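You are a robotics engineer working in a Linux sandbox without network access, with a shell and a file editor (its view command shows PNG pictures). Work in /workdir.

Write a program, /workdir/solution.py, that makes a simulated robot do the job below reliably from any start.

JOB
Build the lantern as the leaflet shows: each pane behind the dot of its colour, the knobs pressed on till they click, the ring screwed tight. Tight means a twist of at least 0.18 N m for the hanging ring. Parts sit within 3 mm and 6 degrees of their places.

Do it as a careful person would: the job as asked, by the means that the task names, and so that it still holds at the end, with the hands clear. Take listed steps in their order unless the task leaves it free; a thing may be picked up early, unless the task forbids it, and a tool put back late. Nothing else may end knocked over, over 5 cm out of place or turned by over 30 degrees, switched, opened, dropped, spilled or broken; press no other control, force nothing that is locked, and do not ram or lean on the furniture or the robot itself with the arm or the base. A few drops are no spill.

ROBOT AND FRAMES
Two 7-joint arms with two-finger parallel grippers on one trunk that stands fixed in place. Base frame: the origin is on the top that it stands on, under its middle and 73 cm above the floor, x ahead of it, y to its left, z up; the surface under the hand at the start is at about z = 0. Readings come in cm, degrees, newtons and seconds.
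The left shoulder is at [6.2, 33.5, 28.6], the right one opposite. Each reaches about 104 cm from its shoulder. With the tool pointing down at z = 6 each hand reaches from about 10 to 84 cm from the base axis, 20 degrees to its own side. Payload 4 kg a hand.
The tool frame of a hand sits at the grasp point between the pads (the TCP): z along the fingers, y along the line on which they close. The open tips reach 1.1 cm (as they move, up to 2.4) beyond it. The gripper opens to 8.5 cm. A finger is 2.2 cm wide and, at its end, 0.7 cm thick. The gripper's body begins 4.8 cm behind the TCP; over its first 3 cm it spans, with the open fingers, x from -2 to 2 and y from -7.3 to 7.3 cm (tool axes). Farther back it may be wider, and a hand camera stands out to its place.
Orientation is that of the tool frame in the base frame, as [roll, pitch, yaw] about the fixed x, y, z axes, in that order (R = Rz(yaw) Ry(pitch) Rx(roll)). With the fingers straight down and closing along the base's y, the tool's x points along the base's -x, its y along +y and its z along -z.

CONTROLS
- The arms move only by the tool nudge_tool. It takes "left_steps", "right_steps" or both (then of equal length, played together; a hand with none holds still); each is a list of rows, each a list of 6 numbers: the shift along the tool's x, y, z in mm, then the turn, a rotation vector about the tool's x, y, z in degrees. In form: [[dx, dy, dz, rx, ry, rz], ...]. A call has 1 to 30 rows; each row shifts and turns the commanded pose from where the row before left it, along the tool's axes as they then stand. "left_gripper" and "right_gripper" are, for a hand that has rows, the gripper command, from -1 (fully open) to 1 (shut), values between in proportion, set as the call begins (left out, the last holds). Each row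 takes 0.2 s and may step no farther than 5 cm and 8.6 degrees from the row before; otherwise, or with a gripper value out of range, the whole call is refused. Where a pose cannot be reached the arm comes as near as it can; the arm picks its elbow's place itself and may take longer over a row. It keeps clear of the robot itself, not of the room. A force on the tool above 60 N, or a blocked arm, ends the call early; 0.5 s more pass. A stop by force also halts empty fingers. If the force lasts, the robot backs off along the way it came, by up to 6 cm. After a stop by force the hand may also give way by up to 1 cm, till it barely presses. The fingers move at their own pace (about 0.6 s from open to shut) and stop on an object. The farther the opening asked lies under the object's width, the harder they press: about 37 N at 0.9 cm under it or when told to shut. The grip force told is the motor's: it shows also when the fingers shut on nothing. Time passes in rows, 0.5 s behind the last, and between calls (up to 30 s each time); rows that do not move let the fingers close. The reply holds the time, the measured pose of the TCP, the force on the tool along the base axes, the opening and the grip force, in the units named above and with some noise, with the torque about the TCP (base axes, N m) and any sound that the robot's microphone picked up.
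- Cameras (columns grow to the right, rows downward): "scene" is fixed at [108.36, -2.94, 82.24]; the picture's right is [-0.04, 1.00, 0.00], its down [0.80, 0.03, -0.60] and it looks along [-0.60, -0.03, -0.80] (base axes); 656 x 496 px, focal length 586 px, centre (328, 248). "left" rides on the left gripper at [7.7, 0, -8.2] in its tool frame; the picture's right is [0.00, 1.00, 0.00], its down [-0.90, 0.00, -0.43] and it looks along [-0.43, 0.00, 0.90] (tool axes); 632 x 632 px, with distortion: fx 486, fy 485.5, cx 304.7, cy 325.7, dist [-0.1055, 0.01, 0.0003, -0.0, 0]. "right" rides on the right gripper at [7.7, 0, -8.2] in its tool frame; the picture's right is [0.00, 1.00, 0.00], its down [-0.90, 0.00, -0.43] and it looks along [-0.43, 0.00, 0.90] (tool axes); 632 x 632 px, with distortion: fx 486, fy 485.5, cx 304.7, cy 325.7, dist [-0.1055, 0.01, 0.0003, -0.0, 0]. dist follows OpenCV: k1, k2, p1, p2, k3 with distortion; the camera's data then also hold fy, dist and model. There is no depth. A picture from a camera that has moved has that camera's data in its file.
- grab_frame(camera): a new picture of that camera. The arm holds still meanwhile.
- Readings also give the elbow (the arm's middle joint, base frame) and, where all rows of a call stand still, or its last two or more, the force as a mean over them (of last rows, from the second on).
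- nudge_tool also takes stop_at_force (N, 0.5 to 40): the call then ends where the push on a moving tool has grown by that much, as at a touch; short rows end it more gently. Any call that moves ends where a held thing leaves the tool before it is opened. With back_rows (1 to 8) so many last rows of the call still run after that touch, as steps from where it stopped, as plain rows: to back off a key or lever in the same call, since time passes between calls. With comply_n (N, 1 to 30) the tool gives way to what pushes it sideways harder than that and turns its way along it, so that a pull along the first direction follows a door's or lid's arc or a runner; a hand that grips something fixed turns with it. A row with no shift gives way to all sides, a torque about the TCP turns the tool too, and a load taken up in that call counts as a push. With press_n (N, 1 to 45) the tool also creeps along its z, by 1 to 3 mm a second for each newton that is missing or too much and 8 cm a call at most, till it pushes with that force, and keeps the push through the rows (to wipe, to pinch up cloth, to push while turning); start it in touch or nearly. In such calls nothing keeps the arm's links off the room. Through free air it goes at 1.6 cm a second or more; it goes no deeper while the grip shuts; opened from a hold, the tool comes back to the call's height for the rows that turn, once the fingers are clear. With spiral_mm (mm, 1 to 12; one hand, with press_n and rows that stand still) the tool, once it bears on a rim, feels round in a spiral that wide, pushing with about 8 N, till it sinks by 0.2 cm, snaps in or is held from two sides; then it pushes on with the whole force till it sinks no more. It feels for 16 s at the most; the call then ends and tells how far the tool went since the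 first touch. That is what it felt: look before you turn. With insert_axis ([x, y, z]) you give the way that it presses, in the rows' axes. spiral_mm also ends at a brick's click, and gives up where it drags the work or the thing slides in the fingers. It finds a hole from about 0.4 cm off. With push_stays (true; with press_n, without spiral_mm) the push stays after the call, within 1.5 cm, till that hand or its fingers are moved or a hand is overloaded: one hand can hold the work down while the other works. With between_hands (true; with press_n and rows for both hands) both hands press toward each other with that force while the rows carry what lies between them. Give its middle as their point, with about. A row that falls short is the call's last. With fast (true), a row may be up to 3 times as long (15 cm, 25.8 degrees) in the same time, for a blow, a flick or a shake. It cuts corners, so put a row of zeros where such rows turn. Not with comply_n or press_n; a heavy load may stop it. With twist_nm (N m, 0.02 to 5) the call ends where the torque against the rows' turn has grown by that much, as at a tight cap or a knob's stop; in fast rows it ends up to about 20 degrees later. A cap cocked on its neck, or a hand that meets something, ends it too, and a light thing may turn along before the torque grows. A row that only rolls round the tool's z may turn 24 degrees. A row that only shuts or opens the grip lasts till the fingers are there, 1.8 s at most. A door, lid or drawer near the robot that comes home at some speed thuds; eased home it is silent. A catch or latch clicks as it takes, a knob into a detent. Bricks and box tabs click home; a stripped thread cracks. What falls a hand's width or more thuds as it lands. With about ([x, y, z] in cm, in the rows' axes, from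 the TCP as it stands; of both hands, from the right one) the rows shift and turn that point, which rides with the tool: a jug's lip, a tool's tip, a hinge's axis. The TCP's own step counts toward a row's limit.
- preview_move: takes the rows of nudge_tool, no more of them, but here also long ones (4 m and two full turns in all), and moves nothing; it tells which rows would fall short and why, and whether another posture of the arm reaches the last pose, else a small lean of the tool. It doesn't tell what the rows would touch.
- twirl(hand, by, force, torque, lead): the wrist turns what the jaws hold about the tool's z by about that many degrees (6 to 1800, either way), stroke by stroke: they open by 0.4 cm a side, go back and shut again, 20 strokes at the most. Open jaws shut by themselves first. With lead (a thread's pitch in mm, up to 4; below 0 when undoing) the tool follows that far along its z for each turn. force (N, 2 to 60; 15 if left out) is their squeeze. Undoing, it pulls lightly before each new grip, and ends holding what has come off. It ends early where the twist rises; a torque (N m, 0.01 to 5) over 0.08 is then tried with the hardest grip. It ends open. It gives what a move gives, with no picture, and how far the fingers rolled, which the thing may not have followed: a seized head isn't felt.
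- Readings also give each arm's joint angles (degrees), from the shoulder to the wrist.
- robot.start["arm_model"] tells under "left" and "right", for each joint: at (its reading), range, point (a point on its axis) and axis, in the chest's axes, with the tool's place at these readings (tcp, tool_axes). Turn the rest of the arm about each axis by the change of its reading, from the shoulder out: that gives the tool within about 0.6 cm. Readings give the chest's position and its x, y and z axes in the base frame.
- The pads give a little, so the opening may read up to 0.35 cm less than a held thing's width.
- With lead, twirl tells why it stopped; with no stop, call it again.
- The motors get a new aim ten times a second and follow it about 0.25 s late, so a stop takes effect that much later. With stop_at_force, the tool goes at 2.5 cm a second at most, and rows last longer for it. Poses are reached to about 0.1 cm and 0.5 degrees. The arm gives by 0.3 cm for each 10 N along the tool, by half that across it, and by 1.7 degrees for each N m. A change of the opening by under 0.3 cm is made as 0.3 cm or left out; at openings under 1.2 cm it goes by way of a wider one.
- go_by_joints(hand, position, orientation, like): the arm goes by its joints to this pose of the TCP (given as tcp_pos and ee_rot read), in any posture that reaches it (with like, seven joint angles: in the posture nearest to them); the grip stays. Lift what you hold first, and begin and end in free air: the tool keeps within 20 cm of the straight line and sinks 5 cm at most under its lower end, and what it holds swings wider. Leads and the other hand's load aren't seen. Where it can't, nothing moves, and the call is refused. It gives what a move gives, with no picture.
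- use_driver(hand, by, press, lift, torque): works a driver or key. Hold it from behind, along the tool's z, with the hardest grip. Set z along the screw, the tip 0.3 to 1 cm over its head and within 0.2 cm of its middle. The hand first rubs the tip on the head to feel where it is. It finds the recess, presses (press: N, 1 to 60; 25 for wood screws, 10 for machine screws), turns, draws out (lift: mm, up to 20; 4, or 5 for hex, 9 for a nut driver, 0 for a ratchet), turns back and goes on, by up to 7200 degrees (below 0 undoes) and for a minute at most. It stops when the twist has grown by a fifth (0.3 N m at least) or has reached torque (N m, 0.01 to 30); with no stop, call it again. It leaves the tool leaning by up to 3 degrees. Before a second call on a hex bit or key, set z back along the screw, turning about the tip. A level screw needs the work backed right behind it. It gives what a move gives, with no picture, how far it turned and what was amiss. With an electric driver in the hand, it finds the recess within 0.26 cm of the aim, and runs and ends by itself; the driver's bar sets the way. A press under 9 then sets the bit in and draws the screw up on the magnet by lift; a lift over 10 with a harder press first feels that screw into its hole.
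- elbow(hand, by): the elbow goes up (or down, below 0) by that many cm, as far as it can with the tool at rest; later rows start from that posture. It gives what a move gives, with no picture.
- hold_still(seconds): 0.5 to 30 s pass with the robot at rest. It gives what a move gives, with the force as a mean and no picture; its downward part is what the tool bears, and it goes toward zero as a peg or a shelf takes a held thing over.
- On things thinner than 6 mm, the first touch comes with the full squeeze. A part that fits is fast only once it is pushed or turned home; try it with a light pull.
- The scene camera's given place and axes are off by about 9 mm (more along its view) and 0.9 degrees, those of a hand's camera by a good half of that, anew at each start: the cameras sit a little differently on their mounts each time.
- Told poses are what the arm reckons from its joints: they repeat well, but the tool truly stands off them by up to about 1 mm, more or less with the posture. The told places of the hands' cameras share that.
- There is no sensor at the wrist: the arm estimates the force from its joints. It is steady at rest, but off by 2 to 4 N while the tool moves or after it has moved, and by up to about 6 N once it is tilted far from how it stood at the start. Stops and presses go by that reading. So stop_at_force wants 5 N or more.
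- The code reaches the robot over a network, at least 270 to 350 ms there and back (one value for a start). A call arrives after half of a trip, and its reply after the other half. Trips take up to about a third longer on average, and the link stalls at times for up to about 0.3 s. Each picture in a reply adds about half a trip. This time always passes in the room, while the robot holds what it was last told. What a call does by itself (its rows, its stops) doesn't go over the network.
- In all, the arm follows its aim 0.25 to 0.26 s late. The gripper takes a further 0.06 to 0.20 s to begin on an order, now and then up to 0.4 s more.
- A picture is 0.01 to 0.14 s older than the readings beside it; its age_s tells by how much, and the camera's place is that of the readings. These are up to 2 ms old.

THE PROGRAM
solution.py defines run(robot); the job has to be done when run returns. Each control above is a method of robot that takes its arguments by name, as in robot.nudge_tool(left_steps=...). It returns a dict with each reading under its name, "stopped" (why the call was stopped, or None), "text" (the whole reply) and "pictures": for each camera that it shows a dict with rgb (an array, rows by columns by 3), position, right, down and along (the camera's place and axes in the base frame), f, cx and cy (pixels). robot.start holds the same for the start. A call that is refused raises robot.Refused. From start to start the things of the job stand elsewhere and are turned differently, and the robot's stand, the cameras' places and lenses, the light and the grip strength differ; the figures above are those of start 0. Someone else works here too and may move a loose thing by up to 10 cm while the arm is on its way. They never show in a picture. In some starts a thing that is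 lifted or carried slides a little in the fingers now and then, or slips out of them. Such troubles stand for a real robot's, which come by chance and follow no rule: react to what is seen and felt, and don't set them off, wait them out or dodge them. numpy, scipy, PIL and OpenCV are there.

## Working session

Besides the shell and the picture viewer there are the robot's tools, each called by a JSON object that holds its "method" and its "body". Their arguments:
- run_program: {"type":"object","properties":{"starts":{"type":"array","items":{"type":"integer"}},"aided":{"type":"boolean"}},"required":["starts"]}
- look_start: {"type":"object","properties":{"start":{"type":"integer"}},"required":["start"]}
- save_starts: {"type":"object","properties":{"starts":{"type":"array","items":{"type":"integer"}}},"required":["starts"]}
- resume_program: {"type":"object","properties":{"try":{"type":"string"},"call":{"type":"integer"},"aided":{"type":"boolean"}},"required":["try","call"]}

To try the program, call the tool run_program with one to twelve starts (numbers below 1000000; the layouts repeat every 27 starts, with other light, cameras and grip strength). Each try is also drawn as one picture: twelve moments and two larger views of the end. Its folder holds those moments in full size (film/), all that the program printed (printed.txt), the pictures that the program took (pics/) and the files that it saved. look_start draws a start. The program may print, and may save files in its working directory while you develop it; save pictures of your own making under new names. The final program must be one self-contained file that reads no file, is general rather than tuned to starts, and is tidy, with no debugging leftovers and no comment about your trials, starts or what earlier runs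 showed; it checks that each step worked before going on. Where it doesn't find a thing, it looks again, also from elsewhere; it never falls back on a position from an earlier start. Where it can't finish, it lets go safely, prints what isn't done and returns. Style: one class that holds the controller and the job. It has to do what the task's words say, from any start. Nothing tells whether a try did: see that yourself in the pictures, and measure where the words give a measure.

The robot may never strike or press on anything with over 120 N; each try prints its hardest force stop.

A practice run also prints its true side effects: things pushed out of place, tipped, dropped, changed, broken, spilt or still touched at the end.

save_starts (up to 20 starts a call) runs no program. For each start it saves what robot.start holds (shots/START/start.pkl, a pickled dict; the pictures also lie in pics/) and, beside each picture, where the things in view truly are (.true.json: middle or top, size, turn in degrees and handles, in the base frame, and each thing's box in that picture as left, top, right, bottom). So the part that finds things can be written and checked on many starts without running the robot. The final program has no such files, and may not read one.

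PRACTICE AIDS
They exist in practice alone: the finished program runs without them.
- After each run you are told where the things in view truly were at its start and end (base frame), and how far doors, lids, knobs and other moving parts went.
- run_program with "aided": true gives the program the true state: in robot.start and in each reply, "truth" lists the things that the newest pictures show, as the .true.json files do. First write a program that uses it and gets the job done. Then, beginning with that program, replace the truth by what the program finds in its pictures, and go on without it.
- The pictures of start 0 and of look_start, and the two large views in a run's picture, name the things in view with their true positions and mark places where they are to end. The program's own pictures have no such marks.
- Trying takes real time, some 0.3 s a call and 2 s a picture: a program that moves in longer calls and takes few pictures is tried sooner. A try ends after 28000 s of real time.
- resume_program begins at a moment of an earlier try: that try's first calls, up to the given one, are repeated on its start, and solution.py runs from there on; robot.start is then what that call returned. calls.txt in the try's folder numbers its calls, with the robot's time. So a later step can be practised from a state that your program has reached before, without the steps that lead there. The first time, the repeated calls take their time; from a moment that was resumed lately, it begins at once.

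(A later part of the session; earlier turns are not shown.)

```bash
cd /workdir && for s in 0 1 7; do echo "=== $s"; f=$(find runs/014_start$s -name log.txt); grep -E "MODE|SCREW|TEXT.*(click|crack)" $f | tail -32 | cut -c1-190; done
```

```text
=== 0
[654]  SCREW total 804 limit 0.3 stopped stopped in row 11 (right hand): the torque grew by the amount asked; the commanded pose is now the measured one j7 -18.6 z 25.76 F [-1.1, 0.0, -0.4] 
[655]  SCREW rest j7 -18.6 z 25.76 F [-1.3, 0.0, -0.4] T [-0.01, -0.19, 0.09] w 0.55
[657]  SCREW total 887 limit 0.45 stopped None j7 -101.0 z 25.74 F [-1.7, -1.8, 6.1] T [0.1, 0.02, 0.07] w 0.55
[658]  SCREW total 914 limit 0.45 stopped None j7 -128.5 z 25.74 F [-1.8, -0.2, 5.3] T [-0.12, 0.02, 0.13] w 0.55
[659]  SCREW open j7 -128.5 z 25.74 F [-0.4, 0.0, -0.7] T [-0.03, -0.05, 0.09] w 4.0
[663]  SCREW shut j7 35.3 z 25.75 F [-1.9, -1.5, 4.6] T [0.11, -0.26, -0.03] w 0.55
[664]  SCREW total 997 limit 0.45 stopped None j7 -47.8 z 25.73 F [-2.6, -3.2, 5.4] T [0.1, -0.27, 0.14] w 0.55
[665]  SCREW total 1074 limit 0.45 stopped None j7 -124.3 z 25.71 F [-3.0, -1.1, 5.7] T [-0.24, -0.15, 0.07] w 0.55
[666]  SCREW total 1079 limit 0.45 stopped None j7 -129.8 z 25.71 F [-1.0, -2.3, 6.8] T [0.14, 0.1, 0.07] w 0.55
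[667]  SCREW open j7 -129.8 z 25.71 F [0.1, -1.3, 0.7] T [0.21, 0.02, 0.06] w 4.0
[671]  SCREW shut j7 34.0 z 25.7 F [-1.4, 0.0, 4.6] T [-0.12, -0.11, -0.01] w 0.55
[672]  SCREW total 1162 limit 0.45 stopped None j7 -48.5 z 25.68 F [-0.4, -1.1, 5.9] T [-0.03, -0.27, 0.11] w 0.55
[673]  SCREW total 1238 limit 0.45 stopped None j7 -125.1 z 25.66 F [-3.3, -0.3, 5.5] T [-0.16, -0.18, 0.16] w 0.55
[674]  SCREW open j7 -125.1 z 25.66 F [-2.2, -0.2, -0.5] T [0.14, -0.28, 0.17] w 4.0
[678]  SCREW shut j7 38.4 z 25.63 F [-1.2, -1.6, 5.1] T [0.24, -0.2, 0.02] w 0.55
[679]  SCREW total 1321 limit 0.45 stopped None j7 -43.8 z 25.62 F [-1.1, -2.1, 6.8] T [-0.04, -0.25, 0.11] w 0.55
[680]  SCREW total 1403 limit 0.45 stopped None j7 -126.4 z 25.6 F [-2.3, -0.9, 6.5] T [-0.3, 0.04, 0.02] w 0.55
[681]  SCREW open j7 -126.5 z 25.6 F [-1.0, -0.4, 0.1] T [0.05, -0.07, -0.01] w 4.0
[685]  SCREW shut j7 37.7 z 25.58 F [-1.8, -0.5, 6.2] T [-0.08, -0.15, -0.07] w 0.55
[686]  SCREW total 1485 limit 0.45 stopped None j7 -44.3 z 25.55 F [-3.8, -2.2, 4.1] T [0.16, -0.52, 0.06] w 0.55
[687]  SCREW total 1567 limit 0.45 stopped None j7 -126.5 z 25.53 F [-2.4, -0.6, 4.8] T [-0.25, -0.19, 0.12] w 0.55
[688]  SCREW open j7 -126.5 z 25.53 F [-1.6, -0.7, -1.3] T [0.06, -0.29, 0.08] w 4.0
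[692]  SCREW shut j7 37.3 z 25.54 F [-1.9, -0.7, 5.2] T [0.04, -0.21, 0.15] w 0.55
[693]  SCREW total 1649 limit 0.45 stopped None j7 -44.5 z 25.52 F [-3.9, -2.0, 6.4] T [0.05, -0.47, 0.08] w 0.55
[694]  SCREW total 1732 limit 0.45 stopped None j7 -126.9 z 25.5 F [-2.1, -2.2, 7.1] T [-0.18, 0.03, 0.12] w 0.55
[695]  SCREW open j7 -126.9 z 25.5 F [-1.1, -1.8, -1.0] T [0.14, -0.11, 0.08] w 4.0
[699]  SCREW shut j7 37.2 z 25.48 F [-1.7, -2.7, 7.1] T [0.29, -0.22, 0.05] w 0.55
[700]  SCREW total 1814 limit 0.45 stopped None j7 -45.1 z 25.45 F [-3.7, -2.1, 5.8] T [0.0, -0.47, 0.09] w 0.55
[701]  SCREW total 1891 limit 0.45 stopped None j7 -121.8 z 25.43 F [-1.0, -0.4, 4.7] T [0.07, -0.01, 0.15] w 0.55
[702]  SCREW total 1902 limit 0.45 stopped None j7 -132.8 z 25.43 F [-1.7, 0.3, 7.3] T [0.03, -0.12, 0.17] w 0.55
[703]  SCREW open j7 -132.9 z 25.43 F [-0.8, -0.9, -0.2] T [0.15, -0.23, 0.14] w 4.0
[707]  SCREW shut j7 31.2 z 25.45 F [-1.1, -0.3, 5.8] T [-0.02, -0.14, 0.04] w 0.55
=== 1
[435]  SCREW open j7 125.4 z 25.74 F [0.6, -1.4, 0.5] T [0.16, -0.08, 0.07] w 4.0
[439]  SCREW shut j7 -36.0 z 25.77 F [0.5, 1.2, 5.6] T [-0.39, -0.36, 0.05] w 0.56
[440]  SCREW total 977 limit 0.45 stopped None j7 44.9 z 25.74 F [1.3, 2.1, 5.5] T [-0.29, 0.1, 0.11] w 0.56
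[441]  SCREW total 1057 limit 0.45 stopped None j7 125.2 z 25.72 F [2.1, -0.6, 5.7] T [-0.13, 0.03, -0.02] w 0.56
[442]  SCREW open j7 125.3 z 25.72 F [0.4, 0.5, -0.1] T [-0.15, -0.07, -0.03] w 4.0
[446]  SCREW shut j7 -36.1 z 25.73 F [0.8, 0.5, 6.2] T [0.01, -0.19, -0.04] w 0.56
[447]  SCREW total 1138 limit 0.45 stopped None j7 45.0 z 25.7 F [0.7, 0.9, 5.0] T [0.06, -0.14, -0.13] w 0.56
[448]  SCREW total 1218 limit 0.45 stopped None j7 125.3 z 25.66 F [2.5, 0.6, 6.2] T [0.15, -0.11, 0.1] w 0.56
[449]  SCREW open j7 125.4 z 25.66 F [0.6, 0.3, -0.2] T [0.12, -0.27, 0.08] w 4.0
[453]  SCREW shut j7 -35.9 z 25.67 F [-0.9, 1.5, 5.0] T [0.03, -0.37, 0.08] w 0.56
[454]  SCREW total 1299 limit 0.45 stopped None j7 44.7 z 25.65 F [0.9, 1.4, 5.8] T [0.02, -0.23, -0.22] w 0.56
[455]  SCREW total 1374 limit 0.45 stopped stopped in row 16 (left hand): the torque grew by the amount asked; the commanded pose is now the measured one j7 119.8 z 25.65 F [-1.1, -0.8, 1.1]
[456]  SCREW rest j7 119.8 z 25.65 F [-1.3, -0.5, 0.7] T [0.19, -0.29, 0.15] w 0.56
[458]  SCREW total 1385 limit 0.6 stopped None j7 130.9 z 25.64 F [-0.8, 1.1, 6.6] T [0.11, -0.01, 0.05] w 0.56
[459]  SCREW open j7 130.9 z 25.64 F [0.1, -0.8, -0.4] T [0.05, -0.14, -0.01] w 4.0
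[463]  SCREW shut j7 -30.7 z 25.63 F [1.5, 0.1, 6.1] T [0.03, -0.26, 0.05] w 0.56
[464]  SCREW total 1466 limit 0.6 stopped None j7 50.0 z 25.62 F [-0.5, 0.4, 5.9] T [-0.19, -0.11, 0.02] w 0.56
[465]  SCREW total 1541 limit 0.6 stopped None j7 125.3 z 25.6 F [-1.1, 1.4, 5.7] T [-0.06, -0.03, 0.02] w 0.56
[466]  SCREW open j7 125.3 z 25.6 F [0.2, 0.3, 0.2] T [-0.13, -0.31, -0.03] w 4.0
[470]  SCREW shut j7 -35.9 z 25.58 F [-0.8, -0.3, 4.6] T [0.07, -0.4, 0.09] w 0.56
[471]  SCREW total 1622 limit 0.6 stopped None j7 44.7 z 25.55 F [-0.1, -0.4, 7.1] T [0.12, 0.09, 0.05] w 0.56
[472]  SCREW total 1702 limit 0.6 stopped None j7 125.3 z 25.51 F [0.8, -1.0, 5.7] T [-0.07, -0.15, 0.11] w 0.56
[473]  SCREW open j7 125.3 z 25.51 F [0.4, 0.3, 1.1] T [-0.12, -0.27, 0.09] w 4.0
[477]  SCREW shut j7 -36.2 z 25.52 F [-0.1, -0.7, 5.0] T [0.15, -0.24, 0.07] w 0.56
[478]  SCREW total 1783 limit 0.6 stopped None j7 45.0 z 25.49 F [-0.4, -0.2, 6.6] T [-0.07, 0.02, 0.23] w 0.56
[479]  SCREW total 1864 limit 0.6 stopped None j7 125.5 z 25.47 F [1.0, 0.4, 6.1] T [0.0, -0.02, 0.07] w 0.56
[480]  SCREW open j7 125.5 z 25.47 F [1.0, 0.0, 1.1] T [-0.06, -0.07, 0.03] w 4.0
[484]  SCREW shut j7 -36.1 z 25.49 F [-1.1, 1.0, 6.5] T [-0.08, -0.37, -0.11] w 0.56
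[485]  SCREW total 1945 limit 0.6 stopped None j7 45.0 z 25.46 F [-0.4, -0.7, 5.3] T [0.16, -0.02, 0.07] w 0.56
[486]  SCREW total 1994 limit 0.6 stopped stopped in row 10 (left hand): the torque grew by the amount asked; the commanded pose is now the measured one j7 93.7 z 25.47 F [0.5, -0.3, 0.4] T 
[487]  SCREW rest j7 93.7 z 25.47 F [0.8, 0.2, 0.2] T [-0.1, 0.13, 0.41] w 0.56
[489]  SCREW total 2025 limit 0.9 stopped None j7 125.2 z 25.43 F [1.8, 1.1, 7.1] T [0.02, 0.01, 0.68] w 0.68
=== 7
[336]  SCREW total 738 limit 0.3 stopped None j7 123.7 z 25.87 F [-0.1, 2.3, 5.0] T [0.05, 0.2, 0.06] w 0.55
[337]  SCREW total 743 limit 0.3 stopped None j7 129.0 z 25.87 F [-0.3, 2.3, 6.0] T [0.07, 0.25, 0.05] w 0.55
[338]  SCREW open j7 129.0 z 25.87 F [0.6, 1.4, -1.1] T [0.03, 0.13, 0.02] w 4.02
[342]  SCREW shut j7 -33.6 z 25.87 F [0.8, 2.0, 6.2] T [0.0, 0.21, 0.12] w 0.55
[343]  SCREW total 824 limit 0.3 stopped None j7 47.7 z 25.83 F [2.1, 0.6, 6.1] T [0.1, 0.49, 0.17] w 0.55
[344]  SCREW total 900 limit 0.3 stopped None j7 123.6 z 25.8 F [0.3, 1.1, 6.1] T [0.22, 0.25, 0.17] w 0.55
[345]  SCREW total 905 limit 0.3 stopped None j7 128.9 z 25.8 F [0.8, 1.2, 6.0] T [0.27, 0.22, 0.13] w 0.55
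[346]  SCREW open j7 129.0 z 25.8 F [0.8, 0.3, -0.2] T [0.24, 0.08, 0.11] w 4.02
[350]  SCREW shut j7 -34.0 z 25.83 F [0.2, 1.7, 4.8] T [0.0, 0.11, 0.12] w 0.55
[351]  SCREW total 987 limit 0.3 stopped None j7 47.2 z 25.8 F [0.3, 3.2, 5.7] T [0.08, 0.4, 0.18] w 0.55
[352]  SCREW total 1063 limit 0.3 stopped None j7 123.4 z 25.78 F [-0.4, 2.6, 6.4] T [-0.03, 0.35, 0.14] w 0.55
[353]  SCREW total 1068 limit 0.3 stopped None j7 128.6 z 25.76 F [-0.2, 2.5, 6.1] T [0.11, 0.23, 0.04] w 0.55
[354]  SCREW open j7 128.7 z 25.77 F [0.0, 1.2, -0.5] T [0.05, 0.08, 0.03] w 4.02
[358]  SCREW shut j7 -33.9 z 25.77 F [1.0, 1.2, 5.8] T [0.13, 0.08, 0.21] w 0.55
[359]  SCREW total 1149 limit 0.3 stopped None j7 47.3 z 25.75 F [1.3, 1.2, 6.5] T [0.07, 0.25, 0.1] w 0.55
[360]  SCREW total 1225 limit 0.3 stopped None j7 123.2 z 25.72 F [0.2, 1.8, 5.6] T [0.23, 0.09, 0.27] w 0.55
[361]  SCREW total 1230 limit 0.3 stopped None j7 128.5 z 25.72 F [1.3, 1.9, 5.5] T [0.29, 0.15, 0.3] w 0.55
[362]  SCREW open j7 128.5 z 25.72 F [1.1, 1.1, 0.3] T [0.25, 0.08, 0.25] w 4.02
[366]  SCREW shut j7 -34.2 z 25.71 F [0.8, 1.9, 4.5] T [-0.15, 0.13, 0.06] w 0.55
[367]  SCREW total 1312 limit 0.3 stopped None j7 46.9 z 25.71 F [2.0, 1.7, 6.6] T [0.04, 0.37, 0.19] w 0.55
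[368]  SCREW total 1388 limit 0.3 stopped None j7 123.1 z 25.68 F [-1.7, 2.2, 5.3] T [0.23, 0.23, 0.07] w 0.55
[369]  SCREW total 1393 limit 0.3 stopped None j7 128.5 z 25.67 F [-0.8, 3.2, 5.7] T [0.25, 0.25, 0.13] w 0.55
[370]  SCREW open j7 128.5 z 25.67 F [1.0, 1.3, -0.7] T [0.23, 0.17, 0.11] w 4.02
[374]  SCREW shut j7 -34.0 z 25.67 F [0.7, 2.0, 5.0] T [0.08, 0.11, 0.16] w 0.55
[375]  SCREW total 1474 limit 0.3 stopped None j7 47.3 z 25.64 F [0.6, 3.8, 7.0] T [-0.15, 0.43, 0.15] w 0.55
[376]  SCREW total 1550 limit 0.3 stopped None j7 123.2 z 25.64 F [1.6, 3.7, 6.8] T [0.11, 0.53, 0.09] w 0.55
[377]  SCREW total 1556 limit 0.3 stopped None j7 128.7 z 25.64 F [0.9, 2.1, 5.7] T [0.21, 0.37, 0.19] w 0.55
[378]  SCREW open j7 128.7 z 25.64 F [1.1, 1.3, -0.7] T [0.15, 0.28, 0.15] w 4.02
[382]  SCREW shut j7 -34.0 z 25.63 F [1.0, 0.4, 6.5] T [0.25, 0.28, 0.22] w 0.55
[383]  SCREW total 1637 limit 0.3 stopped None j7 47.3 z 25.6 F [3.0, 1.2, 7.0] T [-0.12, 0.34, 0.18] w 0.55
[384]  SCREW total 1713 limit 0.3 stopped None j7 123.0 z 25.57 F [1.0, 2.1, 5.2] T [-0.03, 0.4, 0.12] w 0.55
[385]  SCREW total 1724 limit 0.3 stopped None j7 134.0 z 25.56 F [1.3, 0.7, 5.8] T [-0.09, 0.31, 0.17] w 0.55
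```

```bash
cd /workdir && for s in 3 4 9; do echo "=== $s"; f=$(find runs/014_start$s -name log.txt); grep -E "MODE|SCREW" $f | tail -26 | cut -c1-170; done; ls runs/014_start4
```

```text
=== 3
[622]  SCREW total 1072 limit 0.3 stopped None j7 130.2 z 23.74 F [-2.4, 1.5, 14.4] T [0.18, 0.02, 0.06] w 1.76
[623]  SCREW open j7 130.2 z 23.74 F [0.5, -1.3, 0.0] T [0.14, -0.06, 0.04] w 4.04
[627]  SCREW shut j7 -31.9 z 23.77 F [-0.7, 0.4, 14.4] T [0.14, 0.03, -0.12] w 1.76
[628]  SCREW total 1153 limit 0.3 stopped None j7 48.9 z 23.75 F [-0.8, -0.7, 14.7] T [0.03, 0.33, -0.05] w 1.76
[629]  SCREW total 1229 limit 0.3 stopped None j7 124.8 z 23.74 F [-2.0, 1.7, 14.7] T [0.19, 0.25, -0.05] w 1.72
[630]  SCREW total 1234 limit 0.3 stopped None j7 130.4 z 23.73 F [-1.9, 2.3, 13.7] T [0.06, 0.22, 0.1] w 1.72
[631]  SCREW open j7 130.4 z 23.73 F [-0.5, -0.3, 0.0] T [0.04, 0.04, -0.12] w 4.0
[635]  SCREW shut j7 -32.1 z 23.78 F [-0.8, 0.6, 15.7] T [0.09, -0.01, -0.24] w 1.72
[636]  SCREW total 1315 limit 0.3 stopped None j7 48.9 z 23.72 F [-1.6, -1.7, 15.0] T [0.12, 0.12, -0.09] w 1.72
[637]  SCREW total 1391 limit 0.3 stopped None j7 125.0 z 23.75 F [-3.4, 0.4, 15.5] T [0.5, -0.11, -0.12] w 1.72
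[638]  SCREW total 1397 limit 0.3 stopped None j7 130.4 z 23.75 F [-3.0, 1.4, 13.4] T [0.08, -0.08, -0.07] w 1.72
[639]  SCREW open j7 130.3 z 23.75 F [-0.4, -0.5, 1.3] T [0.01, 0.05, -0.16] w 4.0
[643]  SCREW shut j7 -32.1 z 23.79 F [1.1, 0.0, 14.2] T [0.19, 0.07, -0.16] w 1.72
[644]  SCREW total 1478 limit 0.3 stopped None j7 49.2 z 23.75 F [-2.0, 0.2, 14.7] T [0.01, 0.12, -0.08] w 1.72
[645]  SCREW total 1554 limit 0.3 stopped None j7 125.0 z 23.76 F [-3.3, 1.6, 15.4] T [0.14, 0.0, 0.04] w 1.72
[646]  SCREW total 1559 limit 0.3 stopped None j7 130.3 z 23.76 F [-3.7, 3.4, 16.5] T [-0.07, 0.05, 0.03] w 1.72
[647]  SCREW open j7 130.3 z 23.75 F [-0.9, 0.5, 0.1] T [-0.07, -0.03, -0.03] w 4.0
[651]  SCREW shut j7 -32.1 z 23.79 F [-0.2, -0.1, 15.1] T [0.24, 0.1, -0.2] w 1.72
[652]  SCREW total 1640 limit 0.3 stopped None j7 49.0 z 23.77 F [-1.2, -0.1, 14.8] T [0.01, 0.23, -0.04] w 1.72
[653]  SCREW total 1716 limit 0.3 stopped None j7 125.0 z 23.77 F [-2.8, 0.6, 14.6] T [0.3, -0.1, -0.03] w 1.76
[654]  SCREW total 1722 limit 0.3 stopped None j7 130.3 z 23.77 F [-2.3, 1.3, 15.1] T [0.09, -0.02, -0.16] w 1.76
[655]  SCREW open j7 130.2 z 23.76 F [0.0, -0.5, 1.6] T [0.07, 0.02, -0.24] w 4.0
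[659]  SCREW shut j7 -32.0 z 23.79 F [0.0, -0.1, 12.4] T [0.11, 0.01, -0.28] w 1.76
[660]  SCREW total 1758 limit 0.3 stopped stopped in row 8 (left hand): the torque grew by the amount asked; the commanded pose is now the measured one j7 4.2 z 23.78 F [
[661]  SCREW rest j7 4.2 z 23.78 F [-1.4, 0.8, 0.2] T [0.02, -0.17, -0.11] w 1.76
[663]  SCREW total 1839 limit 0.45 stopped None j7 85.1 z 23.77 F [-4.0, 4.8, 14.6] T [-0.14, 0.2, -0.02] w 1.76
=== 4
[363]  SCREW open j7 125.7 z 23.75 F [2.8, -0.6, -0.4] T [-0.01, 0.45, 0.27] w 4.03
[367]  SCREW shut j7 -42.7 z 23.8 F [1.8, 2.1, 13.3] T [-0.24, 0.4, -0.03] w 1.79
[368]  SCREW total 1164 limit 0.45 stopped stopped in row 15 (left hand): the torque grew by the amount asked; the commanded pose is now the measured one j7 29.8 z 23.74 
[369]  SCREW rest j7 29.8 z 23.74 F [1.0, 2.5, -1.2] T [-0.01, 0.25, 0.13] w 1.79
[371]  SCREW total 1248 limit 0.6 stopped None j7 113.1 z 23.77 F [-3.2, 4.8, 14.4] T [0.25, 0.54, 0.24] w 1.79
[372]  SCREW total 1265 limit 0.6 stopped None j7 130.2 z 23.76 F [-3.2, 5.8, 15.0] T [0.0, 0.44, 0.25] w 1.79
[373]  SCREW open j7 130.3 z 23.77 F [0.9, -0.9, -1.6] T [0.15, 0.15, 0.13] w 4.03
[377]  SCREW shut j7 -37.7 z 23.82 F [1.8, 4.2, 12.5] T [-0.02, 0.61, 0.02] w 1.79
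[378]  SCREW total 1349 limit 0.6 stopped None j7 46.2 z 23.77 F [0.5, 2.9, 14.9] T [-0.14, 0.52, 0.17] w 1.79
[379]  SCREW total 1427 limit 0.6 stopped None j7 124.3 z 23.78 F [-6.1, 6.2, 16.6] T [-0.13, 0.26, 0.14] w 1.79
[380]  SCREW total 1432 limit 0.6 stopped None j7 129.8 z 23.79 F [-3.0, 5.9, 16.1] T [-0.22, 0.45, 0.29] w 1.79
[381]  SCREW open j7 129.7 z 23.79 F [1.5, -0.2, -1.4] T [0.04, 0.28, 0.12] w 3.97
[385]  SCREW shut j7 -37.7 z 23.81 F [0.7, 4.9, 13.2] T [-0.31, 0.46, 0.22] w 1.79
[386]  SCREW total 1516 limit 0.6 stopped None j7 45.9 z 23.79 F [2.5, 1.4, 16.8] T [-0.14, 1.02, 0.1] w 1.76
[387]  SCREW total 1594 limit 0.6 stopped None j7 124.1 z 23.78 F [-4.3, 6.6, 15.0] T [-0.18, 0.64, 0.11] w 1.76
[388]  SCREW total 1600 limit 0.6 stopped None j7 129.9 z 23.79 F [-4.9, 4.8, 14.0] T [0.44, 0.34, 0.2] w 1.76
[389]  SCREW open j7 130.0 z 23.79 F [2.2, -0.1, -1.7] T [0.03, 0.38, 0.25] w 4.03
[393]  SCREW shut j7 -38.1 z 23.79 F [2.5, 1.5, 11.9] T [0.12, 0.21, 0.1] w 1.76
[394]  SCREW total 1684 limit 0.6 stopped None j7 45.6 z 23.79 F [0.4, 1.4, 16.3] T [0.03, 0.71, 0.21] w 1.73
[395]  SCREW total 1762 limit 0.6 stopped None j7 123.9 z 23.8 F [-5.6, 5.8, 15.8] T [-0.08, 0.21, 0.12] w 1.73
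[396]  SCREW total 1767 limit 0.6 stopped None j7 129.5 z 23.8 F [-2.6, 3.6, 15.0] T [0.25, 0.73, 0.36] w 1.73
[397]  SCREW open j7 129.3 z 23.76 F [1.0, -0.9, 0.7] T [0.0, 0.14, 0.34] w 4.0
[401]  SCREW shut j7 -38.0 z 23.81 F [1.5, 1.8, 12.7] T [0.05, 0.41, -0.05] w 1.73
[402]  SCREW total 1851 limit 0.6 stopped None j7 45.7 z 23.79 F [1.3, 1.4, 15.1] T [-0.16, 0.8, 0.39] w 1.73
[403]  SCREW total 1929 limit 0.6 stopped None j7 123.8 z 23.77 F [-2.9, 3.4, 16.4] T [0.41, 0.72, 0.26] w 1.73
[404]  SCREW total 1935 limit 0.6 stopped None j7 129.5 z 23.78 F [-3.5, 4.2, 14.2] T [0.09, 0.5, 0.32] w 1.73
=== 9
[426]  SCREW shut j7 -26.4 z 23.78 F [-2.0, 2.7, 14.6] T [-0.56, -0.17, -0.07] w 1.77
[427]  SCREW total 814 limit 0.3 stopped stopped in row 16 (left hand): the torque grew by the amount asked; the commanded pose is now the measured one j7 48.2 z 23.79 F 
[428]  SCREW rest j7 48.3 z 23.79 F [-0.6, 3.5, 0.6] T [-0.23, -0.05, -0.16] w 1.77
[430]  SCREW total 888 limit 0.45 stopped None j7 122.3 z 23.78 F [-4.3, 7.9, 14.3] T [-0.26, 0.14, 0.02] w 1.77
[431]  SCREW total 899 limit 0.45 stopped None j7 132.8 z 23.76 F [-3.5, 7.5, 14.9] T [-0.12, 0.12, -0.1] w 1.77
[432]  SCREW open j7 132.7 z 23.76 F [-0.6, 1.6, 0.5] T [-0.32, 0.04, -0.09] w 4.03
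[436]  SCREW shut j7 -27.0 z 23.79 F [-1.1, 4.4, 11.1] T [-0.12, 0.14, -0.01] w 1.77
[437]  SCREW total 979 limit 0.45 stopped None j7 53.2 z 23.77 F [-4.7, 3.3, 15.3] T [-0.43, 0.28, 0.13] w 1.77
[438]  SCREW total 1047 limit 0.45 stopped None j7 121.8 z 23.78 F [-5.2, 6.2, 16.0] T [-0.1, 0.27, -0.03] w 1.71
[439]  SCREW total 1058 limit 0.45 stopped None j7 132.3 z 23.78 F [-5.3, 6.9, 14.6] T [-0.21, 0.04, -0.05] w 1.71
[440]  SCREW open j7 132.2 z 23.75 F [-0.6, 1.6, 0.8] T [-0.28, -0.06, -0.02] w 4.0
[444]  SCREW shut j7 -26.6 z 23.79 F [-2.0, 3.5, 11.1] T [-0.25, -0.34, -0.03] w 1.71
[445]  SCREW total 1138 limit 0.45 stopped None j7 53.2 z 23.78 F [-2.9, 2.2, 15.4] T [-0.21, 0.07, 0.09] w 1.67
[446]  SCREW total 1206 limit 0.45 stopped None j7 121.9 z 23.78 F [-6.0, 5.8, 15.0] T [-0.29, 0.07, 0.26] w 1.71
[447]  SCREW total 1217 limit 0.45 stopped None j7 132.3 z 23.77 F [-5.2, 7.9, 14.9] T [-0.34, 0.04, 0.28] w 1.71
[448]  SCREW open j7 132.3 z 23.78 F [-1.5, 1.5, 0.6] T [-0.25, -0.15, 0.07] w 4.0
[452]  SCREW shut j7 -27.0 z 23.78 F [-0.7, 3.1, 13.1] T [-0.11, 0.01, -0.02] w 1.71
[453]  SCREW total 1297 limit 0.45 stopped None j7 53.0 z 23.77 F [-3.5, 4.3, 15.5] T [-0.29, 0.13, 0.16] w 1.71
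[454]  SCREW total 1366 limit 0.45 stopped None j7 121.7 z 23.75 F [-5.0, 6.0, 13.1] T [-0.2, 0.16, 0.09] w 1.71
[455]  SCREW total 1376 limit 0.45 stopped None j7 132.1 z 23.75 F [-5.0, 7.5, 16.9] T [-0.16, 0.1, -0.02] w 1.71
[456]  SCREW open j7 132.0 z 23.75 F [-0.8, 2.4, -0.2] T [-0.52, -0.17, 0.07] w 4.0
[460]  SCREW shut j7 -27.2 z 23.77 F [-0.4, 3.2, 13.2] T [-0.1, -0.15, 0.09] w 1.71
[461]  SCREW total 1456 limit 0.45 stopped None j7 53.1 z 23.77 F [-4.4, 3.4, 16.4] T [-0.37, 0.53, 0.03] w 1.71
[462]  SCREW total 1525 limit 0.45 stopped None j7 121.6 z 23.77 F [-5.6, 5.7, 13.8] T [-0.27, 0.03, 0.06] w 1.71
[463]  SCREW total 1535 limit 0.45 stopped stopped in row 4 (left hand): the force on the tool passed its limit at 62 N (the readings are from after the stop); the comman
[464]  SCREW rest j7 132.3 z 23.79 F [0.5, 4.5, 2.2] T [-0.22, -0.4, 0.02] w 1.71
calls.txt
film
film.png
log.pkl
log.txt
pics
printed.txt
solution.py
state_100.z
state_130.z
state_159.z
state_188.z
state_217.z
state_230.z
state_267.z
state_292.z
state_59.z
state_72.z
```

```bash
cd /workdir && f=runs/014_start12/log.txt; awk -F'[][]' '$2>=72 && $2<=112' $f | cut -c1-230
```

```text
[72]   nudge_tool {} t 208.3 [34.86, 32.04, 25.58] [177.3, 11.3, -0.6] F [-0.1, -0.2, -3.3] T [0.22, 0.03, -0.2] w 3.2 
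[73]   go_by_joints {'hand': 'left'} t 215.0 [46.3, -10.76, 27.74] [-179.9, 15.0, 72.2] F [-0.9, 0.0, -1.3] T [0.23, -0.03, -0.04] w 3.2 
[74]   fit#275 roof v[74] q 0.68 d [-0.    0.01 -0.  ] [0.2 0.  0.1] -> (46.21 -11.08 21.20 tilt 0.2 yaw 92.9 ax -90)
[74]   fit#276 roof v[74] q 0.72 d [-0.   -0.   -0.02] [ 0.   0.5 -0.1] -> (46.21 -11.08 21.22 tilt 0.7 yaw 93.1 ax -100)
[74]   fit#277 frame v[74] q 0.72 d [-0.02  0.02  0.03] [0.  0.  0.5] -> (47.94 -5.58 0.03 tilt 0.0 yaw 3.9 ax -38)
[75]   nudge_tool {'stop_at_force': 10} t 219.5 [48.01, -5.18, 23.79] [-179.7, 15.2, 73.0] F [-0.7, -2.1, -2.2] T [0.36, -0.32, 0.07] w 3.2 
[76]   nudge_tool {'stop_at_force': 10} t 220.9 [48.02, -5.21, 22.81] [-179.7, 15.2, 73.0] F [-1.7, -1.0, -0.7] T [0.25, -0.36, 0.31] w 3.2 
[77]   fit#278 roof v[77] q 0.65 d [-0.    0.03 -0.  ] [-0.1 -0.  -0.2] -> (47.94 -5.56 16.27 tilt 0.2 yaw 93.8 ax -10)
[77]   fit#279 roof v[77] q 0.73 d [-0.02 -0.   -0.01] [-0.   0.5 -0.1] -> (47.93 -5.57 16.28 tilt 0.5 yaw 93.9 ax -78)
[77]   fit#280 frame v[74, 77] q 0.78 d [0.03 0.05 0.1 ] [ 0.1  0.  -0.6] -> (47.97 -5.53 0.10 tilt 0.1 yaw 3.2 ax -49)
[78]   nudge_tool {'stop_at_force': 10} t 222.9 [47.99, -5.18, 22.11] [-179.8, 15.2, 72.5] F [-0.9, -2.6, 0.1] T [0.5, -0.14, 0.12] w 3.2 
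[78]  = aim   [0.5s cpu, sim 222.9, real 417]
[79]   nudge_tool {'stop_at_force': 7.0} t 225.7 [48.07, -5.2, 20.44] [-180.0, 15.2, 72.4] F [-1.6, 0.2, 7.4] T [0.49, 0.16, 0.02] w 3.2 
[79]  = slide_on roof short [ 0.03 -0.01 -0.  ] [0.0s cpu, sim 225.7, real 422]
[80]  nudge_tool {'left_gripper': 0.08235294117647052} t 227.8 [48.08, -5.21, 20.44] [-179.9, 15.2, 72.5] F [-1.1, -1.0, 0.1] T [0.21, -0.14, 0.2] w 3.93 
[81]  nudge_tool {} t 229.2 [48.32, -4.43, 22.92] [-180.0, 15.2, 72.5] F [-1.6, -0.9, -0.5] T [0.13, -0.38, -0.08] w 3.89 
[82]   fit#281 frame v[82] q 0.74 d [-0.03 -0.02 -0.04] [-0.   0.   0.2] -> (47.94 -5.55 -0.04 tilt 0.0 yaw 3.4 ax 19)
[82]   fit#282 roof v[82] q 0.64 d [ 0.04 -0.04  0.12] [ 0.7 -0.3 -0. ] -> (47.99 -5.58 13.88 tilt 0.7 yaw 93.4 ax -112)
[82]  = sits roof roof True (47.99 -5.58 13.76 tilt 0.0 yaw 3.4 ax 19) q 0.64 [0.1s cpu, sim 229.2, real 428]
[82] = install roof  [2.6s cpu, sim 229.2, real 428]
[82] CHECKPOINT knob
[82]  = plan knob cost 3.56 right h 0.95 hold [-0.92  0.    2.42] axis [ 0.97  0.   -0.26] [9.8s cpu, sim 229.2, real 438]
[83]   nudge_tool {} t 241.2 [48.3, -4.41, 27.64] [-180.0, 15.2, 72.5] F [-1.4, -0.7, -1.3] T [0.07, -0.17, -0.16] w 3.93 
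[84]   go_by_joints {'hand': 'left'} t 247.4 [37.14, 54.83, 40.01] [-180.0, 0.0, 35.3] F [-0.2, -0.9, -1.4] T [0.33, -0.16, 0.01] w 3.89 
[85]   nudge_tool {'right_gripper': -1.0} t 248.8 [37.13, -54.75, 39.98] [-179.8, 0.0, -34.8] F [1.0, 0.3, -1.5] T [0.0, 0.22, 0.08] w 8.51 
[86]   go_by_joints {'hand': 'right'} t 251.4 [65.16, -41.96, 26.27] [180.0, -0.5, 20.1] F [-0.1, 2.6, -2.0] T [-0.32, -0.1, 0.09] w 8.51 
[87]   nudge_tool {'stop_at_force': 10} t 254.8 [65.17, -42.08, 20.41] [-179.9, -0.6, 20.0] F [-1.1, 1.3, -0.4] T [-0.17, -0.25, 0.05] w 8.51 
[88]   fit#283 knob v[88] q 0.82 d [0.05 0.07 0.  ] [-0.  -0.   1.6] -> (60.01 -42.69 1.54 tilt 90.0 yaw 24.1 ax -66)
[88]   fit#284 knob v[88] q 0.82 d [0. 0. 0.] [-0. -0.  0.] -> (60.02 -42.69 1.55 tilt 90.0 yaw 24.1 ax -66)
[89]   nudge_tool {} t 256.9 [65.15, -42.08, 26.25] [-179.9, -0.7, 20.0] F [0.3, 0.3, -1.6] T [-0.05, -0.06, 0.02] w 8.51 
[90]   go_by_joints {'hand': 'right'} t 261.8 [61.16, -45.28, 26.49] [-180.0, 14.9, -66.1] F [0.0, 2.3, -2.8] T [-0.27, 0.1, 0.11] w 8.51 
[91]   nudge_tool {'right_gripper': 0.2705882352941176} t 263.8 [61.17, -45.29, 26.47] [-180.0, 15.0, -66.0] F [-0.1, 2.4, -2.3] T [-0.31, 0.07, 0.11] w 3.07 
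[92]   nudge_tool {'stop_at_force': 10} t 272.1 [61.13, -45.26, 8.42] [-180.0, 15.0, -66.0] F [1.6, 0.6, -0.9] T [0.06, 0.15, 0.21] w 3.07 
[93]   fit#285 knob v[88, 93] q 0.91 d [-0.08  0.01 -0.13] [-0.7 -1.7 -0.8] -> (59.94 -42.68 1.42 tilt 88.6 yaw 23.4 ax -67)
[93]   fit#286 knob v[88, 93] q 0.90 d [ 0.03 -0.05 -0.03] [0. 0. 0.] -> (59.97 -42.74 1.52 tilt 90.0 yaw 23.4 ax -67)
[94]   nudge_tool {'stop_at_force': 10} t 274.7 [60.76, -44.71, 6.02] [180.0, 15.0, -66.5] F [0.0, 1.5, -2.3] T [-0.13, -0.06, 0.14] w 3.07 
[95]   nudge_tool {'stop_at_force': 7.0} t 276.7 [60.51, -44.1, 3.61] [180.0, 15.0, -66.5] F [0.4, 0.5, -0.7] T [-0.02, 0.03, 0.12] w 3.07 
[96]   nudge_tool {'right_gripper': 0.8823529411764706} t 278.4 [60.53, -44.11, 3.63] [180.0, 15.0, -66.5] F [0.6, 0.4, -0.6] T [-0.01, 0.05, 0.11] w 1.49 
[97]   nudge_tool {'stop_at_force': 10} t 280.6 [60.56, -44.19, 6.58] [180.0, 15.0, -66.5] F [1.8, 1.6, -4.0] T [0.0, 0.29, 0.07] w 1.49 
[97]  = take knob width 1.49 hold [-0.89 -0.    2.42] [0.3s cpu, sim 280.6, real 480]
[98]   nudge_tool {} t 284.0 [60.55, -44.12, 27.89] [180.0, 15.0, -66.5] F [1.0, 1.3, -4.4] T [-0.11, 0.17, 0.14] w 1.49 
[99]   go_by_joints {'hand': 'right'} t 295.0 [54.21, -14.56, 28.78] [179.5, -74.9, 93.7] F [-0.6, -0.3, -2.1] T [0.48, -0.12, -0.06] w 1.49 
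[100]   fit#287 knob v[100] q 0.66 d [-0.    0.04 -0.  ] [-0. -0.  0.] -> (54.13 -12.46 27.29 tilt 0.1 yaw -176.8 ax 76)
[100]   fit#288 knob v[100] q 0.67 d [-0.08  0.    0.09] [-0.   0.4  0. ] -> (54.13 -12.40 27.19 tilt 0.3 yaw -176.8 ax -76)
[100]   fit#289 roof v[100] q 0.73 d [-0.04  0.15  0.07] [-0.1  0.1  0. ] -> (47.95 -5.44 13.87 tilt 0.2 yaw 3.4 ax 46)
[101]   nudge_tool {'stop_at_force': 10} t 298.2 [54.03, -12.85, 24.98] [179.5, -74.9, 93.7] F [-1.6, -1.1, -1.7] T [0.38, -0.2, -0.26] w 1.49 
[102]   nudge_tool {'stop_at_force': 10} t 302.2 [54.02, -12.81, 17.77] [179.5, -74.9, 93.7] F [-0.3, 0.8, -0.3] T [0.21, 0.01, -0.06] w 1.49 
[103]   fit#290 knob v[103] q 0.52 d [-0.  0. -0.] [-0. -0. -0.] -> (53.94 -10.71 16.28 tilt 0.1 yaw -176.8 ax 80)
[103]   fit#291 knob v[103] q 0.62 d [-0.11 -0.    0.07] [ 0.   0.5 -0. ] -> (53.94 -10.67 16.16 tilt 0.4 yaw -176.8 ax -84)
[103]   fit#292 roof v[100, 103] q 0.63 d [0.02 0.02 0.09] [-0.3  0.3  0.1] -> (47.97 -5.42 13.89 tilt 0.4 yaw 3.6 ax 44)
[104]   nudge_tool {'stop_at_force': 10} t 304.2 [54.06, -12.83, 17.09] [-179.1, -74.5, 92.8] F [-1.3, -1.1, -1.4] T [0.44, 0.03, -0.19] w 1.49 
[104]  = aim   [0.4s cpu, sim 304.2, real 514]
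[105]   nudge_tool {'stop_at_force': 7.0} t 306.7 [54.14, -12.89, 15.91] [-179.9, -74.9, 93.6] F [-0.2, 1.0, -1.1] T [0.45, 0.07, -0.19] w 1.49 stopped in row 9 (right hand): FORCE
[105]  = slide_on knob short [ 0.04 -0.06  0.23] [0.0s cpu, sim 306.7, real 519]
[106]  nudge_tool {'press_n': 12, 'insert_axis': [-0.965472630879225, 0.0004546659083785043, 0.26050411187169253]} t 308.5 [54.14, -12.91, 15.86] [178.7, -75.7, 95.1] F [-3.4, -0.1, 12.4] T [0.62, 0.14, -0.15] w 1.49 
[107]  nudge_tool {'press_n': 20, 'insert_axis': [-0.9690157314068694, -0.00560374899378846, 0.24693543747956526]} t 310.4 [54.15, -12.92, 15.83] [178.0, -76.2, 96.0] F [-4.7, -2.3, 20.9] T [0.8, 0.22, -0.13] w 1.49 
[108]  nudge_tool {'press_n': 30, 'insert_axis': [-0.9711342799096361, -0.008324697616200027, 0.23838814944118236]} t 312.2 [54.18, -12.93, 15.81] [177.2, -76.8, 96.9] F [-5.5, -5.2, 31.3] T [0.98, 0.3, -0.09] w 1.49 
[109]  nudge_tool {'press_n': 44, 'insert_axis': [-0.9735789028731601, -0.011154887437533512, 0.22807825053377964]} t 314.0 [54.2, -12.98, 15.78] [176.4, -77.7, 97.8] F [-6.2, -8.3, 42.5] T [1.28, 0.34, -0.23] w 1.49 
[110]  nudge_tool {'right_gripper': 0.4847058823529412} t 315.8 [54.16, -12.79, 15.72] [177.6, -77.7, 96.8] F [-5.1, -5.5, 41.6] T [1.42, 0.51, -0.28] w 2.28 
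[111]  nudge_tool {} t 317.2 [54.32, -15.67, 15.55] [178.7, -76.6, 95.5] F [-2.2, -0.4, 27.7] T [0.8, 0.38, 0.12] w 2.28 
[112]   fit#293 roof v[112] q 0.06 d [-0.19  0.18  0.04] [ 0.  0. -5.] -> (47.78 -5.24 13.84 tilt 0.0 yaw -1.5 ax -12)
[112]   fit#294 roof v[112] q 0.22 d [-0.07  0.08  0.15] [-0.   0.1 -3. ] -> (47.93 -8.72 13.95 tilt 0.1 yaw 7.0 ax 7)
[112]   fit#295 roof v[112] q 0.22 d [-0.12 -0.08  0.22] [-0.  -0.2  3.7] -> (47.88 -8.88 14.02 tilt 0.2 yaw 8.7 ax 176)
[112]   fit#296 roof v[112] q 0.05 d [-0.14 -0.31 -0.02] [-0.   0.   1.4] -> (40.26 11.69 13.78 tilt 0.0 yaw -13.6 ax 45)
[112]   fit#297 roof v[112] q 0.09 d [-0.12 -0.51 -0.06] [ 0.  -0.   8.1] -> (38.28 12.69 13.74 tilt 0.1 yaw -26.9 ax -170)
[112]   fit#298 knob v[112] q 0.00 d [0. 0. 0.] [0. 0. 0.] -> (54.00 -10.74 14.18 tilt 0.4 yaw -175.7 ax 44)
[112]  = sits knob knob True (54.00 -10.74 14.18 tilt 0.4 yaw 3.6 ax 44) q 0.00 [0.2s cpu, sim 317.2, real 549]
[112] = install knob  [10.8s cpu, sim 317.2, real 549]
[112] CHECKPOINT knob
[112]  = plan knob cost 1.02 right h 0.95 hold [0.   0.   2.83] axis [ 0.  0. -1.] [3.2s cpu, sim 317.2, real 552]
```

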